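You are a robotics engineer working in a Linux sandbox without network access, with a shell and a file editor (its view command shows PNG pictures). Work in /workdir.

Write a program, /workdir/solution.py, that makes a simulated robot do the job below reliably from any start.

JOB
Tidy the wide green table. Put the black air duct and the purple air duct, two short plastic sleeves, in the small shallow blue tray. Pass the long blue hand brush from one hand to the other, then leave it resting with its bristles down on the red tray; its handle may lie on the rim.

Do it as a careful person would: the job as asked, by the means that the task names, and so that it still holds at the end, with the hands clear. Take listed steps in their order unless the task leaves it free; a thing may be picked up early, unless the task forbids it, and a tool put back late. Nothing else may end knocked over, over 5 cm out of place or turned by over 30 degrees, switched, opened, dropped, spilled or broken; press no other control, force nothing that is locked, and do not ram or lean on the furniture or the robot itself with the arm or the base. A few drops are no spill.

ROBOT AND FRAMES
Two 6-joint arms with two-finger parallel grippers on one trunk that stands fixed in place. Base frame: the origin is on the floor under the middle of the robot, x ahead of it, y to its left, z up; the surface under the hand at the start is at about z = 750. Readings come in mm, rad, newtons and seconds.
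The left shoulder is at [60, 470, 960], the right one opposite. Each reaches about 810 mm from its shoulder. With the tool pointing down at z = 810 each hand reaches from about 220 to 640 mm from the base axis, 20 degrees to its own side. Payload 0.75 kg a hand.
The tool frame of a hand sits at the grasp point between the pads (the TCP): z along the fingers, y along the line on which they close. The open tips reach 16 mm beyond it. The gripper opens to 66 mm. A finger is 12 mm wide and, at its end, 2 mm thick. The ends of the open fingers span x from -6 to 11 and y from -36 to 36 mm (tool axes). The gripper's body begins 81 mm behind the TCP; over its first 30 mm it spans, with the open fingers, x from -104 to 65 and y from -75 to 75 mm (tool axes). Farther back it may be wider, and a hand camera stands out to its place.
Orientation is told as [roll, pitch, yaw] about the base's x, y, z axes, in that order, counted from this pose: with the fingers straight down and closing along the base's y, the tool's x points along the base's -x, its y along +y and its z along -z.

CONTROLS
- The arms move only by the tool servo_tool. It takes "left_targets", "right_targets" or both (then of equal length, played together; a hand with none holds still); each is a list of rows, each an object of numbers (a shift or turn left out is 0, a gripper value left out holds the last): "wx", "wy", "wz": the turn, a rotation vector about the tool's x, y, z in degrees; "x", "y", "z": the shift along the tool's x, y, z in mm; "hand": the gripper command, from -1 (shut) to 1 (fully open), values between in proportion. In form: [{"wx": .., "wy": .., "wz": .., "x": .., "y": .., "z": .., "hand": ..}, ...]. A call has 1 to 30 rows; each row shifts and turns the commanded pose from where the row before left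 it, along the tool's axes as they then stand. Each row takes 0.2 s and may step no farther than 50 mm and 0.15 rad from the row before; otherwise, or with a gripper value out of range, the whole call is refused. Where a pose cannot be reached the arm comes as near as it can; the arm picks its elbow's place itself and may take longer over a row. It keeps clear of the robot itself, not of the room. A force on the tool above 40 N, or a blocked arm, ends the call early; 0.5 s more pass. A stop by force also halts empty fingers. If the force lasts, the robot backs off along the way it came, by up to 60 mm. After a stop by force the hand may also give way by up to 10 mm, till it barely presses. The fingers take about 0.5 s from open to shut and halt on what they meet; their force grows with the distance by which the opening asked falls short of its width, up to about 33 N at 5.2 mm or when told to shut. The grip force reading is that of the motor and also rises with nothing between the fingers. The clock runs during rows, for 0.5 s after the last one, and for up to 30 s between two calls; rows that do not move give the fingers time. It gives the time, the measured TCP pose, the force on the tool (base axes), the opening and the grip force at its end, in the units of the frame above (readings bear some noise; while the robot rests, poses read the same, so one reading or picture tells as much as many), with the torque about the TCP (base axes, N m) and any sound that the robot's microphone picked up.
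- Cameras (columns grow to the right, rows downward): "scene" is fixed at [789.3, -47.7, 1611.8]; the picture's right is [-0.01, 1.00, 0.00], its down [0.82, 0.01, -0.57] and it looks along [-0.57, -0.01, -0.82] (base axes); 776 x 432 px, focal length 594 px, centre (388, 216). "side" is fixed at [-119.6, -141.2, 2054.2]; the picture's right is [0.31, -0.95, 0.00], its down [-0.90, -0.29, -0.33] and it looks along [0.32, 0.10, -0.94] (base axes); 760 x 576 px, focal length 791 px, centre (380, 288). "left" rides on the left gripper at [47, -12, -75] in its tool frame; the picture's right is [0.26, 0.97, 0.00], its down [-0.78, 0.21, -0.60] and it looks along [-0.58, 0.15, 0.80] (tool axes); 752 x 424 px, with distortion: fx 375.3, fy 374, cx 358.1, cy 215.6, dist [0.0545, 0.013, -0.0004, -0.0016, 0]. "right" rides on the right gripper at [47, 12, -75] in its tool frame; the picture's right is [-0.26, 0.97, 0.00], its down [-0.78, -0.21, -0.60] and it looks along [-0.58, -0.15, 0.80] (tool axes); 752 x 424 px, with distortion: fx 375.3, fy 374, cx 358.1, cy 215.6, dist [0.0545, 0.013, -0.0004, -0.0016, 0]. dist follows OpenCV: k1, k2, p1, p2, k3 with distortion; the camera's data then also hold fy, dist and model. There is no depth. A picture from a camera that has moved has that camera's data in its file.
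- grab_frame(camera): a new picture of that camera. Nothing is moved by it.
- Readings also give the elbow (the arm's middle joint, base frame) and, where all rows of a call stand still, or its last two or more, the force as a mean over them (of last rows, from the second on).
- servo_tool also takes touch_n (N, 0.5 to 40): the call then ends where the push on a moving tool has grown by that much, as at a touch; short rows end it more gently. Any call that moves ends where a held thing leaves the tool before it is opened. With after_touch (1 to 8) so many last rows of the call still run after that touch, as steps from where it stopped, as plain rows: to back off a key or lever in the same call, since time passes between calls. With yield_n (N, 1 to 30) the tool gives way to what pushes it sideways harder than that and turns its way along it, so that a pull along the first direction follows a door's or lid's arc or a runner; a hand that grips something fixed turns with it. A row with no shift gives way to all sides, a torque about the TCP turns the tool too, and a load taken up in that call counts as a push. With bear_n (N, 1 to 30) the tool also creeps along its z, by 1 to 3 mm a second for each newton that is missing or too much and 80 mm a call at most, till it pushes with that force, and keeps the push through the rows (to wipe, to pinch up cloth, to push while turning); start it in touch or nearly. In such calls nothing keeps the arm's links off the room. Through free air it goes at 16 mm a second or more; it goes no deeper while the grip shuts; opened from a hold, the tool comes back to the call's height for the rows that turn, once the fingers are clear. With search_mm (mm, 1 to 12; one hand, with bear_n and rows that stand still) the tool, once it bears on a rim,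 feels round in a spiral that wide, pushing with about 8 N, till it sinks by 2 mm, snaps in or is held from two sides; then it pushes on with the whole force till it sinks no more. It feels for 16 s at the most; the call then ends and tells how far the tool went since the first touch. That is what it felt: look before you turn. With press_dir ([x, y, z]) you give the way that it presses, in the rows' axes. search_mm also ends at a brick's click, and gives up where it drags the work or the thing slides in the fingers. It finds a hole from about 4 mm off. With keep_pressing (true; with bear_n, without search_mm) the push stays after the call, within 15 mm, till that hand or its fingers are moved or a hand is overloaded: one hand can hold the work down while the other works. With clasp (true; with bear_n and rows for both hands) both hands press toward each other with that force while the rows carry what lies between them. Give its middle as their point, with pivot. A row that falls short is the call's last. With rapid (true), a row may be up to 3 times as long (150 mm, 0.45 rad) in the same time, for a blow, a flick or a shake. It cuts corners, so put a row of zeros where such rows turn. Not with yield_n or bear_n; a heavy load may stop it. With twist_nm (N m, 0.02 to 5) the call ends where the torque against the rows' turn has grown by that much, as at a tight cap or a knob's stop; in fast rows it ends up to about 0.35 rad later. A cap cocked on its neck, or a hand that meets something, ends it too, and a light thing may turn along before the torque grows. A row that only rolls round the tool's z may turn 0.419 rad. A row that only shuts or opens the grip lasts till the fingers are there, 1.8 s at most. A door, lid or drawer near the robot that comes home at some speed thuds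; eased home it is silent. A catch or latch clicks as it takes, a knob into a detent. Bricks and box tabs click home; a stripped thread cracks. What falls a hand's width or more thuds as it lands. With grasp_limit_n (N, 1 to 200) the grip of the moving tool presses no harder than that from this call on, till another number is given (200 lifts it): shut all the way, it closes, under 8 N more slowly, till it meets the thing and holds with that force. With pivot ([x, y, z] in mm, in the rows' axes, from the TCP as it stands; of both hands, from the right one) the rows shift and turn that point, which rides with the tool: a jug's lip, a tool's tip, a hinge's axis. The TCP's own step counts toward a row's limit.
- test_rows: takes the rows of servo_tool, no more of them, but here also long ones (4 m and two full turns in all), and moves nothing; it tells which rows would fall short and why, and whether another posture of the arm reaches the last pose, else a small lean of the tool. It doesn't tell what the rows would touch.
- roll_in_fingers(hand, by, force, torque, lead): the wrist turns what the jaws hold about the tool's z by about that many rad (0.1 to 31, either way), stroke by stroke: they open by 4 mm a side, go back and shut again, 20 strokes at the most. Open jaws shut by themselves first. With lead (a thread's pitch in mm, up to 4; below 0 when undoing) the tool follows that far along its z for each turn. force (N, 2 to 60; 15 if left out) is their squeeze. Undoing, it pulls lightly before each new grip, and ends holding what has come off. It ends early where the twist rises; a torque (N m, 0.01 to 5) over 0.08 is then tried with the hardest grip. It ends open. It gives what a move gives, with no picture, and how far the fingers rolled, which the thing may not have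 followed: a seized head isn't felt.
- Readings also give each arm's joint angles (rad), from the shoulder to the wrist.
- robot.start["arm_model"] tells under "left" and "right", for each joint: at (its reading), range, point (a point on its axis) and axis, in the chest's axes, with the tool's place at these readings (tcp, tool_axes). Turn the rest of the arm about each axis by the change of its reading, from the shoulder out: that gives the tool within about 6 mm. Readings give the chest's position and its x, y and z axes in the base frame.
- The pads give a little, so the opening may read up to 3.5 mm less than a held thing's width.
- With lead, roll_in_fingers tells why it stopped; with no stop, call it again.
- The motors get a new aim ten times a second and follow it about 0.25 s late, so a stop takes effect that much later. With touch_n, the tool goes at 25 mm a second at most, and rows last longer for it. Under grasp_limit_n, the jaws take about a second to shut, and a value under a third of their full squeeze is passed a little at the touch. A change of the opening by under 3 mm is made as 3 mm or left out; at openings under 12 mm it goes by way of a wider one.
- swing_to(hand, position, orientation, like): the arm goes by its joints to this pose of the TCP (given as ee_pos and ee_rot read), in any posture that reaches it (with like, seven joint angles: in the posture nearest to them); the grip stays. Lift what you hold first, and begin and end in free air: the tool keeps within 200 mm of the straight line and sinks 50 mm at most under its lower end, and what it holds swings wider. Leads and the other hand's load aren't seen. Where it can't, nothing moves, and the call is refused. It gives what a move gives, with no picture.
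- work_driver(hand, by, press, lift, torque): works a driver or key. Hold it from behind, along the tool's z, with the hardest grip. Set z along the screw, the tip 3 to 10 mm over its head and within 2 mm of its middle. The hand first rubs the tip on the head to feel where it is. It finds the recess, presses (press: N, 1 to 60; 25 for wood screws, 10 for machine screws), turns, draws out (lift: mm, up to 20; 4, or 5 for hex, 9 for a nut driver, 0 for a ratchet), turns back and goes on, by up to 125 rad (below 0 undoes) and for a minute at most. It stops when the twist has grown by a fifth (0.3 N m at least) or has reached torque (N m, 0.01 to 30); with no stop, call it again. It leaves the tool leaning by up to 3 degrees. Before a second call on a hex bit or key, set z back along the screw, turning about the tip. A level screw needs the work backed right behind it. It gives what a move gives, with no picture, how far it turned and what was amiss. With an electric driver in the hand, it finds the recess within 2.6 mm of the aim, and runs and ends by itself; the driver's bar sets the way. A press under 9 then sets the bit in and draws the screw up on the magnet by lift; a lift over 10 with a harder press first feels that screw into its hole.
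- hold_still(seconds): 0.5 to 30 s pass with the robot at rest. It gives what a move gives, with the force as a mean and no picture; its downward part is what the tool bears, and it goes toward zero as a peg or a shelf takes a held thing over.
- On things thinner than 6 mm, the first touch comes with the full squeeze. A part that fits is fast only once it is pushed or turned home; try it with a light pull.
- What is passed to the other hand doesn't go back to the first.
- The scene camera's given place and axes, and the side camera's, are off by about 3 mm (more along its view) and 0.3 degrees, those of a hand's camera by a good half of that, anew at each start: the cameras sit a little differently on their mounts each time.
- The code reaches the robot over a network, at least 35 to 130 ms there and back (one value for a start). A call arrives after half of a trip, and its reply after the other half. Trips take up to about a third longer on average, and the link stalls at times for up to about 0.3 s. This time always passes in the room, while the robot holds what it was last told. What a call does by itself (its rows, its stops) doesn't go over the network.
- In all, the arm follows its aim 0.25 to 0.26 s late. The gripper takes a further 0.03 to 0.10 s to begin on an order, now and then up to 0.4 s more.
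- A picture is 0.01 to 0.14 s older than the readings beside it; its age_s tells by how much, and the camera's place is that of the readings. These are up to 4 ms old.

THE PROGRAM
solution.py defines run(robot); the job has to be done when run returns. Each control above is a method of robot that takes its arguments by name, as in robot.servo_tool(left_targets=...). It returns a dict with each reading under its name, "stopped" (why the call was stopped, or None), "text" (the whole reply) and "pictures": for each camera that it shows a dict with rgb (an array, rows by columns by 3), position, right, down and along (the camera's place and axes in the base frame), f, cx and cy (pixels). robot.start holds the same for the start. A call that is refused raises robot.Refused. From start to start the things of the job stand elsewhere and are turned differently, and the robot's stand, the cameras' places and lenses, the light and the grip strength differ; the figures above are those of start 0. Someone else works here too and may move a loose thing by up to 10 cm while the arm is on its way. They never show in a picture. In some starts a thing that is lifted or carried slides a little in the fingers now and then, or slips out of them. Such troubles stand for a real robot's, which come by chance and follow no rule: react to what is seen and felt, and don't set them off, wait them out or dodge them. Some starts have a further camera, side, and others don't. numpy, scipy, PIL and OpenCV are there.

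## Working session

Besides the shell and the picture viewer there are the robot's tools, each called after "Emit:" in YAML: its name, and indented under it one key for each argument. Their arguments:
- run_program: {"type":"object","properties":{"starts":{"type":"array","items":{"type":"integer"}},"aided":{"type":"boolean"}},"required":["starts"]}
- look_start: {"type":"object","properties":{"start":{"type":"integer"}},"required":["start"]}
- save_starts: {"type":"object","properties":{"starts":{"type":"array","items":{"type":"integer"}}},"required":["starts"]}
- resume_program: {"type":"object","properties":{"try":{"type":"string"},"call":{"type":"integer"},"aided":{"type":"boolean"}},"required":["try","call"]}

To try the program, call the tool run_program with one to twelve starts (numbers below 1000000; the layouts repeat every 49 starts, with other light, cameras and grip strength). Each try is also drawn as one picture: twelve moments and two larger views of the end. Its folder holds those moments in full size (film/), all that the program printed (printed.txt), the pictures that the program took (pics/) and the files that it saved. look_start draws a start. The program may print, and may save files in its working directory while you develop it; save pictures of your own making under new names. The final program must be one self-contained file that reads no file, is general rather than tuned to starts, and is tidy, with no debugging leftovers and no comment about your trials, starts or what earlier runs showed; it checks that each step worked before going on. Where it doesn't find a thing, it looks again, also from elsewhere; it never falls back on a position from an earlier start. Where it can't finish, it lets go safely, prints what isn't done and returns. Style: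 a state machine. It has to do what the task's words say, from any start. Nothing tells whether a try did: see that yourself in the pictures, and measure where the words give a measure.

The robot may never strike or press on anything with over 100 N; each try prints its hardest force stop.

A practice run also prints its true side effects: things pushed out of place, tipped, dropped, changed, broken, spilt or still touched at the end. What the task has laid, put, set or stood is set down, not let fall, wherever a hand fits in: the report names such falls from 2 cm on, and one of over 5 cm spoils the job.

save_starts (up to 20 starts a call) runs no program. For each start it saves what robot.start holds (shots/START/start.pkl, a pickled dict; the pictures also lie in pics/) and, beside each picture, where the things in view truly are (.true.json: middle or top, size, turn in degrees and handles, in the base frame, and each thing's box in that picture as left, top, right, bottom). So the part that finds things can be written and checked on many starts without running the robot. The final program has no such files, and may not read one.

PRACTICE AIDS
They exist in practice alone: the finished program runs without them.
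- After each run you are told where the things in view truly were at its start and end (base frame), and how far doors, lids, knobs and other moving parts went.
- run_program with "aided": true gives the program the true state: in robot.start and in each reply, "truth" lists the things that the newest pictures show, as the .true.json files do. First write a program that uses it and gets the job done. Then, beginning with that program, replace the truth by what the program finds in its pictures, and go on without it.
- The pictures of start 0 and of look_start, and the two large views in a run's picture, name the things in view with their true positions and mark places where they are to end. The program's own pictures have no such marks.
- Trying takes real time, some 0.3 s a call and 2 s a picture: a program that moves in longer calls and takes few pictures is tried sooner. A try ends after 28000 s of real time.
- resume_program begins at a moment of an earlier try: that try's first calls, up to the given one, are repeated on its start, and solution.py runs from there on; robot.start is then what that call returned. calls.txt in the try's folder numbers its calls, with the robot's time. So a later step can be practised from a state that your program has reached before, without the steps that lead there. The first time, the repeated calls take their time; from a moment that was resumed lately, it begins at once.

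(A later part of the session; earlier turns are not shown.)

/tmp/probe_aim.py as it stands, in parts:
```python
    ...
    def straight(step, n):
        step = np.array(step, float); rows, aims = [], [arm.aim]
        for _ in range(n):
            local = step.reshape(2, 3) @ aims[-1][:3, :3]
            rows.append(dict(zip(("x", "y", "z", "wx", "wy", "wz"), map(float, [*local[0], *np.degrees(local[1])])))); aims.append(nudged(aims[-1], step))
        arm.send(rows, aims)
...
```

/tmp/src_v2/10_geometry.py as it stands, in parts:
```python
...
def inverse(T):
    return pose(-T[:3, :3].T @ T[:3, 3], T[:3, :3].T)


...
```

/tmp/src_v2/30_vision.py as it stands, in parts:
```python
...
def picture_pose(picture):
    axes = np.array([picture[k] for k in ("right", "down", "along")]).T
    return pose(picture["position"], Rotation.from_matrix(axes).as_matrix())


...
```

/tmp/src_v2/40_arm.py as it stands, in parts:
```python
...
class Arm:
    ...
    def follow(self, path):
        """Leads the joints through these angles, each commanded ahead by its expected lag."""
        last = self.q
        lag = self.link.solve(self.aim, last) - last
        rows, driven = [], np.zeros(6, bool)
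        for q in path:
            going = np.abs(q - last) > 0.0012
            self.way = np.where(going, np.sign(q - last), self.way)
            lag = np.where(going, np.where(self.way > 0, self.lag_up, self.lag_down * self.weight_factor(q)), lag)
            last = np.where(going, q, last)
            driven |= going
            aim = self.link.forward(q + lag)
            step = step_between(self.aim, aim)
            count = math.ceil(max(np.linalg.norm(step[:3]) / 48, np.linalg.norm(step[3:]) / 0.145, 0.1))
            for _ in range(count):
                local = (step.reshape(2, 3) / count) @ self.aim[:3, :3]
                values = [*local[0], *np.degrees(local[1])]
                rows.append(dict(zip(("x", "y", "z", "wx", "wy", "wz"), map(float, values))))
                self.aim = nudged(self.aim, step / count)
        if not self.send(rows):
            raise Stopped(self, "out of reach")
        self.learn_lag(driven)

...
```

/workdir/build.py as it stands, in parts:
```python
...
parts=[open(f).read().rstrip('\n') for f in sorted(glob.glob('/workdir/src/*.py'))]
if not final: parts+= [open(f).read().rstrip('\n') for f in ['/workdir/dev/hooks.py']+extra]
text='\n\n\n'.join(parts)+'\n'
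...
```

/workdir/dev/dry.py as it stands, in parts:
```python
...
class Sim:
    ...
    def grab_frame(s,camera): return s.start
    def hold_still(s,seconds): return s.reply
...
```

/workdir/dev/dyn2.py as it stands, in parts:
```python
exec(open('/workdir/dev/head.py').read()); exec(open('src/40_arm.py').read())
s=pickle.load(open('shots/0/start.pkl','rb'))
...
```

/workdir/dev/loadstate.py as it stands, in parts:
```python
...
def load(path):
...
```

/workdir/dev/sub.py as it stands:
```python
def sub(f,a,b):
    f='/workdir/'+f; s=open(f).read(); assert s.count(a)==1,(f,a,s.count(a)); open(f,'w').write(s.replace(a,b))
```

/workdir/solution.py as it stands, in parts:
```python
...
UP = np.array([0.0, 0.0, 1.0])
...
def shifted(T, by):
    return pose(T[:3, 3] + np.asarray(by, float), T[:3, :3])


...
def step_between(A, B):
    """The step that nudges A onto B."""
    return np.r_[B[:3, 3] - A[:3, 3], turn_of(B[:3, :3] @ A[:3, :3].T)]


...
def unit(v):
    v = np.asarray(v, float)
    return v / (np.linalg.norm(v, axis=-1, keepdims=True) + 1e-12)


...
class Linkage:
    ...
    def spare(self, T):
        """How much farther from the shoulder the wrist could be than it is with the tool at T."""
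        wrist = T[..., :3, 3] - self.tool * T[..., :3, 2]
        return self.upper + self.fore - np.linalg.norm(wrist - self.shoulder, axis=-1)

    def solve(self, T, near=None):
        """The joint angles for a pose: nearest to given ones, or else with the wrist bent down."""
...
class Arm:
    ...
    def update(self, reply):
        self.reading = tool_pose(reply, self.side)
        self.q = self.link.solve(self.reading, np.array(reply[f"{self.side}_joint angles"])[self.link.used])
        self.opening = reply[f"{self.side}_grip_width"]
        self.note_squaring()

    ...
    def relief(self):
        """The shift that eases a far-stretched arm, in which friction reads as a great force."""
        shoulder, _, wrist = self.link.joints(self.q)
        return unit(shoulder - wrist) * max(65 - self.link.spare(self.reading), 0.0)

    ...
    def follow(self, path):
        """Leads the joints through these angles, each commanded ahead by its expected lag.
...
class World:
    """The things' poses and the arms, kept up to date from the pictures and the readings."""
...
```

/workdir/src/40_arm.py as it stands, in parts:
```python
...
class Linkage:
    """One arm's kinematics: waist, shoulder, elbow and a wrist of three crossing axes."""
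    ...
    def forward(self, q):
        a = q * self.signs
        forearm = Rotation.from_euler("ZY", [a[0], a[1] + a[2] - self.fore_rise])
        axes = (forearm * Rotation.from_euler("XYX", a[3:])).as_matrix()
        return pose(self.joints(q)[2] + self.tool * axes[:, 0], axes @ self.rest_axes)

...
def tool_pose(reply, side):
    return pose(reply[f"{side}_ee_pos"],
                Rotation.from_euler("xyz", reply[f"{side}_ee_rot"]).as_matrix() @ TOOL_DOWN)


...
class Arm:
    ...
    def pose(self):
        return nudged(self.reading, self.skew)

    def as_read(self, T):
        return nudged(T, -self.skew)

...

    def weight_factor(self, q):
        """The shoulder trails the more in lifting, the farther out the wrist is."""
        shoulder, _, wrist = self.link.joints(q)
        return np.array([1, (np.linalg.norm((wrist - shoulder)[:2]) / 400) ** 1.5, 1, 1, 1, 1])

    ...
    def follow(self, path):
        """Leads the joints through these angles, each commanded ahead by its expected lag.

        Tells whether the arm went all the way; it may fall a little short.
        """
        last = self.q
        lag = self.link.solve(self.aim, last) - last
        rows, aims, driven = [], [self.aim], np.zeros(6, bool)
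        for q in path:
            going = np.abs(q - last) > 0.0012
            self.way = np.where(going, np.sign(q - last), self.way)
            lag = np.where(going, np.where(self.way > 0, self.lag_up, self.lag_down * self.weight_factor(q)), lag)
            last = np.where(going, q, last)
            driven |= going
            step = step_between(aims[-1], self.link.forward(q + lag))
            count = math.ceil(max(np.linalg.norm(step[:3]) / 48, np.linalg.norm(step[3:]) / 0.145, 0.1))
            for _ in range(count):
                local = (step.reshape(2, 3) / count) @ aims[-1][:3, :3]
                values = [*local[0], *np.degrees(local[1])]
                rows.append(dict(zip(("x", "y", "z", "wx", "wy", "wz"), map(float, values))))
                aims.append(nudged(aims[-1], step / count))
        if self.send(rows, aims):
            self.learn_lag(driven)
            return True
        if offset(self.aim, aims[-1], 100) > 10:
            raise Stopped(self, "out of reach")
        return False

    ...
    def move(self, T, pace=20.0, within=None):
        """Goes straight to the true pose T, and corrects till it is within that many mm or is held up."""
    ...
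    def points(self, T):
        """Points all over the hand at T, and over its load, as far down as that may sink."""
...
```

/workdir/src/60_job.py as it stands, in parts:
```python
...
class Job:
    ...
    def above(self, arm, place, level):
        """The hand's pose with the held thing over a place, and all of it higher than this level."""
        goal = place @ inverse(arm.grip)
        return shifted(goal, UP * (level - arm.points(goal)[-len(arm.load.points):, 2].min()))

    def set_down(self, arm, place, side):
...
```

```bash
cd /workdir && cat > /tmp/probe_speed.py <<'EOF'
def run(robot):
    import pickle
    np.set_printoptions(precision=2, suppress=True)
    first = pickle.load(open('/workdir/shots/4/start.pkl', 'rb'))
    robot.start.setdefault('arm_model', first['arm_model'])
    robot.start.update(robot.hold_still(seconds=0.5))
    robot.start['pictures'] = {c: robot.grab_frame(camera=c)['pictures'][c] for c in ('scene', 'left', 'right')}
    w = World(robot); arm = w.arms['left']
    last = {}
    note = arm.note
    def noting(r): note(r); last.update(r)
    arm.note = noting
    far = shifted(arm.pose, np.array((0., 0, 4))); near = shifted(far, arm.relief() + 20 * UP)
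    def go(T, step, tag):
        stops = []
        for _ in range(6):
            change = arm.link.solve(T, arm.q) - arm.q
            n = max(math.ceil(abs(change[2]) / step), 1)
            try:
                arm.follow([arm.q + change * k / n for k in range(1, n + 1)]); break
            except Stopped as e:
                stops.append(round(float(arm.link.spare(arm.reading))))
                noting(robot.hold_still(seconds=1.0))
        print(tag, step, 'stops at spare', stops, 'end spare', round(float(arm.link.spare(arm.reading))), 'force', round(float(np.linalg.norm(last['left_ft_force']))))
    for step in (0.09, 0.05, 0.03, 0.015, 0.09, 0.05, 0.03, 0.015):
        go(near, step, 'in '); go(far, step, 'out')
EOF
cat /tmp/solution_final_v3.py /tmp/probe_speed.py > solution.py
```

```text
(no output)
```

Emit:
resume_program:
  try: "056_start5394"
  call: 109
  aided: true

```text
start 5394: the program ran to its end; ended at 297 s after 84 calls; force stops 32, the hardest at 40 N; side effects: brush is still touched; picture: runs/058_start5394/film.png
truly, at the start (base frame, mm): air duct middle [269.0, 145.0, 763.0], turned 136.0 degrees; blue tray middle [337.0, 260.0, 764.0], turned -171.0 degrees; air duct middle [440.0, 51.0, 763.0], turned 60.0 degrees; hand brush middle [277.0, -348.0, 789.0], turned 87.0 degrees; red reject tray middle [425.0, -250.0, 785.0], turned -90.0 degrees; fan power button middle [526.0, 145.0, 773.0], slid to -0.0 (shut 0.0, open 2.0); fan housing middle [545.0, 140.0, 774.0], turned -90.0 degrees; battery cell middle [545.0, 97.0, 768.0], turned -90.0 degrees; fan power button middle [520.0, -115.0, 773.0], slid to -0.0 (shut 0.0, open 2.0); motor lead middle [574.0, 211.0, 789.0]; fan housing middle [539.0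, -120.0, 774.0], turned -95.0 degrees; impeller middle [622.0, 205.0, 789.0], turned -90.0 degrees; handle cover middle [548.0, 286.0, 760.0], turned -6.0 degrees; air duct middle [620.0, 100.0, 763.0], turned -90.0 degrees; handle cover middle [551.0, 286.0, 754.0], turned -3.0 degrees; handle cover middle [554.0, 288.0, 757.0], turned 7.0 degrees
truly, at the end (base frame, mm): air duct middle [370.0, 261.0, 767.0], turned 146.0 degrees; blue tray middle [337.0, 259.0, 764.0], turned -171.0 degrees; air duct middle [305.0, 253.0, 767.0], turned -6.0 degrees; hand brush middle [394.0, -172.0, 926.0], turned -66.0 degrees; red reject tray middle [424.0, -248.0, 785.0], turned -90.0 degrees; fan housing middle [539.0, -120.0, 774.0], turned -95.0 degrees; trim ring middle [550.0, -359.0, 816.0], turned -90.0 degrees; fan power button middle [531.0, -406.0, 773.0], slid to -0.0 (shut 0.0, open 2.0); air duct middle [550.0, -356.0, 799.0], turned -90.0 degrees; impeller middle [550.0, -356.0, 797.0], turned -90.0 degrees; handle cover middle [550.0, -447.0, 781.0], turned -90.0 degrees; hand fan middle [550.0, -411.0, 774.0], turned -90.0 degrees; motor shaft middle [622.0, -55.0, 780.0], turned to 0.0 degrees (shut 0.0, open 360.0); impeller middle [605.0, -210.0, 757.0], turned -90.0 degrees; motor core middle [622.0, -55.0, 764.0], turned -90.0 degrees; air duct middle [642.0, -135.0, 763.0], turned -90.0 degrees
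truly, parts that move: fan power button slides from 0 (shut) to 2 (open) mm: -0 at the start, -0 to -0 on the way, -0 at the end; motor shaft turns from 0 (shut) to 360 (open) degrees: 0 at the start, 0 to 0 on the way, 0 at the end
in  0.09 stops at spare [22, 29, 37, 45] end spare 57 force 30
out 0.09 stops at spare [] end spare 12 force 36
in  0.05 stops at spare [15, 20, 25, 30] end spare 58 force 30
out 0.05 stops at spare [] end spare 14 force 35
in  0.03 stops at spare [17, 20, 24] end spare 58 force 30
out 0.03 stops at spare [] end spare 14 force 36
in  0.015 stops at spare [16, 16, 18, 20] end spare 57 force 30
out 0.015 stops at spare [] end spare 12 force 37
in  0.09 stops at spare [16, 21, 28, 33, 41] end spare 58 force 28
out 0.09 stops at spare [] end spare 15 force 36
in  0.05 stops at spare [20, 22, 27, 33] end spare 59 force 30
out 0.05 stops at spare [] end spare 14 force 36
in  0.03 stops at spare [17, 19] end spare 57 force 31
out 0.03 stops at spare [] end spare 10 force 36
in  0.015 stops at spare [12, 14, 15, 17, 18, 21] end spare 21 force 27
out 0.015 stops at spare [] end spare 12 force 36
```

```bash
cd /workdir && cp /tmp/solution_final_v3.py solution.py
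```

```text
(no output)
```

```bash
cd /workdir && export OMP_NUM_THREADS=1 OPENBLAS_NUM_THREADS=1 && cat > dev/spares.py <<'EOF'
import pickle, numpy as np, json, glob, sys
sys.path.insert(0,'/workdir'); import solution as S
st=pickle.load(open('/workdir/shots/4/start.pkl','rb'))
rows=[]
for d in sorted(sum((glob.glob(f'/workdir/runs/{p}_*') for p in sys.argv[1:]),[])):
    best=[]
    for side in ('left','right'):
        link=S.Linkage(st['arm_model'][side], S.pose(st['chest position']))
        cam=S.inverse(S.tool_pose(st,side))@S.picture_pose(st['pictures'][side])
        for f in sorted(glob.glob(f'{d}/pics/*{side}.json')):
            P=S.picture_pose(json.load(open(f)))@S.inverse(cam); best.append((round(float(link.spare(P))), side[0], f.split('/')[-1][:3], P[:3,3].round().astype(int).tolist()))
    best.sort(); s=int(d.split('start')[1]); rows.append((best[0][0], d.split('/')[-1], f'L{s%49}', best[:2]))
for r in sorted(rows)[:12]: print(*r[1:])
print(len(rows),'runs; min spare percentiles', np.percentile([r[0] for r in rows],[10,25,50]))
EOF
python3 dev/spares.py 043 045 046 047 055 056
```

```text
056_start5394 L4 [(15, 'l', '127', [374, -127, 956]), (19, 'l', '142', [370, -135, 952])]
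043_start3581 L4 [(30, 'l', '128', [373, -131, 942]), (33, 'l', '124', [370, -131, 951])]
046_start3572 L44 [(30, 'l', '128', [369, -134, 939]), (31, 'l', '124', [366, -129, 947])]
047_start5051 L4 [(31, 'l', '120', [369, -132, 942]), (34, 'l', '116', [370, -129, 949])]
056_start5402 L12 [(31, 'l', '000', [287, 34, 1054]), (70, 'l', '084', [306, -76, 827])]
047_start4421 L11 [(32, 'l', '126', [391, -113, 937]), (34, 'l', '120', [380, -109, 945])]
045_start3555 L27 [(33, 'l', '132', [388, -111, 929]), (35, 'l', '128', [380, -109, 943])]
047_start5156 L11 [(33, 'l', '131', [384, -108, 946]), (35, 'l', '137', [388, -109, 944])]
043_start3550 L22 [(38, 'l', '128', [334, -133, 941]), (42, 'l', '124', [332, -128, 946])]
056_start5422 L32 [(38, 'l', '000', [351, 36, 977]), (40, 'l', '140', [351, -176, 898])]
045_start3531 L3 [(39, 'l', '123', [352, -154, 902]), (45, 'l', '127', [347, -156, 899])]
046_start3570 L42 [(39, 'l', '127', [390, -110, 953]), (43, 'l', '133', [380, -119, 943])]
58 runs; min spare percentiles [32.7 40.  50. ]
```

```bash
cd /workdir && export OMP_NUM_THREADS=1 OPENBLAS_NUM_THREADS=1 && cp -r src /tmp/src_v3 && cat > /tmp/p23.py <<'EOF'
import sys; sys.path.insert(0,'/workdir/dev')
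from sub import sub
sub('src/40_arm.py', '''            step = step_between(aims[-1], self.link.forward(q + lag))
            count = math.ceil(max(np.linalg.norm(step[:3]) / 48, np.linalg.norm(step[3:]) / 0.145, 0.1))
''', '''            aim = self.link.forward(q + lag)
            step, count = step_between(aims[-1], aim), self.rows_between(aims[-1], aim)
''')
sub('src/40_arm.py', '''    def weight_factor(self, q):
''', '''    def eased(self, T):
        """T, drawn a little toward the shoulder where the arm would be all but straight."""
        inward = unit((self.link.shoulder - T[:3, 3]) * (1, 1, 0))
        return shifted(T, inward * np.clip(32 - self.link.spare(self.as_read(T)), 0, 14))

    def rows_between(self, A, B):
        """How many rows lead from one aim to another; a far-stretched arm is bent slowly."""
        step, spare = step_between(A, B), self.link.spare(A)
        bending = (self.link.spare(B) - spare) / max((spare - 18) / 4, 2.2) * (spare < 60)
        return math.ceil(max(np.linalg.norm(step[:3]) / 48, np.linalg.norm(step[3:]) / 0.145, bending, 0.1))

    def weight_factor(self, q):
''')
sub('src/60_job.py', '''        return shifted(goal, UP * (level - arm.points(goal)[-len(arm.load.points):, 2].min()))
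''', '''        return arm.eased(shifted(goal, UP * (level - arm.points(goal)[-len(arm.load.points):, 2].min())))
''')
EOF
python3 /tmp/p23.py && python3 build.py final && cp solution.py /tmp/solution_final_v4.py && python3 - <<'EOF'
s=open('/tmp/probe_speed.py').read()
a=s.index('    far = '); 
s=s[:a]+'''    far = arm.pose
    def go(T, pace, tag):
        stops = []
        for _ in range(8):
            try:
                arm.move(T, pace=pace); break
            except Stopped as e:
                stops.append(round(float(arm.link.spare(arm.reading))))
                noting(robot.hold_still(seconds=1.0))
        print(tag, pace, 'stops at spare', stops, 'end spare', round(float(arm.link.spare(arm.reading))))
    near = shifted(far, arm.relief() + 15 * UP)
    go(near, 8., 'recover')
    for k in range(3):
        go(arm.eased(far), 12., 'hover'); go(arm.eased(shifted(far, -15 * UP)), 10., 'lower'); go(near, 8., 'in'); go(arm.eased(far), 24., 'hover'); go(near, 24., 'in')
'''
open('/tmp/probe_speed2.py','w').write(s)
EOF
cat /tmp/probe_speed2.py >> solution.py
```

```text
2129 lines final
```

Emit:
resume_program:
  try: "056_start5394"
  call: 109
  aided: true

```text
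start 5394: the program ran to its end; ended at 194 s after 22 calls; force stops 1, the hardest at 40 N; side effects: brush is still touched; picture: runs/059_start5394/film.png
truly, at the start (base frame, mm): air duct middle [269.0, 145.0, 763.0], turned 136.0 degrees; blue tray middle [337.0, 260.0, 764.0], turned -171.0 degrees; air duct middle [440.0, 51.0, 763.0], turned 60.0 degrees; hand brush middle [277.0, -348.0, 789.0], turned 87.0 degrees; red reject tray middle [425.0, -250.0, 785.0], turned -90.0 degrees; fan power button middle [526.0, 145.0, 773.0], slid to -0.0 (shut 0.0, open 2.0); fan housing middle [545.0, 140.0, 774.0], turned -90.0 degrees; battery cell middle [545.0, 97.0, 768.0], turned -90.0 degrees; fan power button middle [520.0, -115.0, 773.0], slid to -0.0 (shut 0.0, open 2.0); motor lead middle [574.0, 211.0, 789.0]; fan housing middle [539.0, -120.0, 774.0], turned -95.0 degrees; impeller middle [622.0, 205.0, 789.0], turned -90.0 degrees; handle cover middle [548.0, 286.0, 760.0], turned -6.0 degrees; air duct middle [620.0, 100.0, 763.0], turned -90.0 degrees; handle cover middle [551.0, 286.0, 754.0], turned -3.0 degrees; handle cover middle [554.0, 288.0, 757.0], turned 7.0 degrees
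truly, at the end (base frame, mm): air duct middle [370.0, 261.0, 767.0], turned 146.0 degrees; blue tray middle [337.0, 259.0, 764.0], turned -171.0 degrees; air duct middle [305.0, 253.0, 767.0], turned -6.0 degrees; hand brush middle [366.0, -122.0, 909.0], turned -66.0 degrees; red reject tray middle [425.0, -250.0, 785.0], turned -90.0 degrees; fan housing middle [539.0, -120.0, 774.0], turned -95.0 degrees; trim ring middle [550.0, -359.0, 816.0], turned -90.0 degrees; fan power button middle [531.0, -406.0, 773.0], slid to -0.0 (shut 0.0, open 2.0); air duct middle [550.0, -356.0, 799.0], turned -90.0 degrees; impeller middle [550.0, -356.0, 797.0], turned -90.0 degrees; handle cover middle [550.0, -447.0, 781.0], turned -90.0 degrees; hand fan middle [550.0, -411.0, 774.0], turned -90.0 degrees; motor shaft middle [622.0, -55.0, 780.0], turned to 0.0 degrees (shut 0.0, open 360.0); battery cell middle [545.0, 97.0, 768.0], turned -90.0 degrees; motor core middle [622.0, -55.0, 764.0], turned -90.0 degrees; impeller middle [605.0, -210.0, 757.0], turned -90.0 degrees
truly, parts that move: fan power button slides from 0 (shut) to 2 (open) mm: -0 at the start, -0 to -0 on the way, -0 at the end; motor shaft turns from 0 (shut) to 360 (open) degrees: 0 at the start, 0 to 0 on the way, 0 at the end
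recover 8.0 stops at spare [20] end spare 58
hover 12.0 stops at spare [] end spare 27
lower 10.0 stops at spare [] end spare 31
in 8.0 stops at spare [] end spare 62
hover 24.0 stops at spare [] end spare 28
in 24.0 stops at spare [] end spare 61
hover 12.0 stops at spare [] end spare 27
lower 10.0 stops at spare [] end spare 31
in 8.0 stops at spare [] end spare 61
hover 24.0 stops at spare [] end spare 29
in 24.0 stops at spare [] end spare 61
hover 12.0 stops at spare [] end spare 27
lower 10.0 stops at spare [] end spare 31
in 8.0 stops at spare [] end spare 62
hover 24.0 stops at spare [] end spare 29
in 24.0 stops at spare [] end spare 60
```

```bash
cd /workdir && cp /tmp/solution_final_v4.py solution.py; awk 'length>120' solution.py | wc -l
```

```text
0
```

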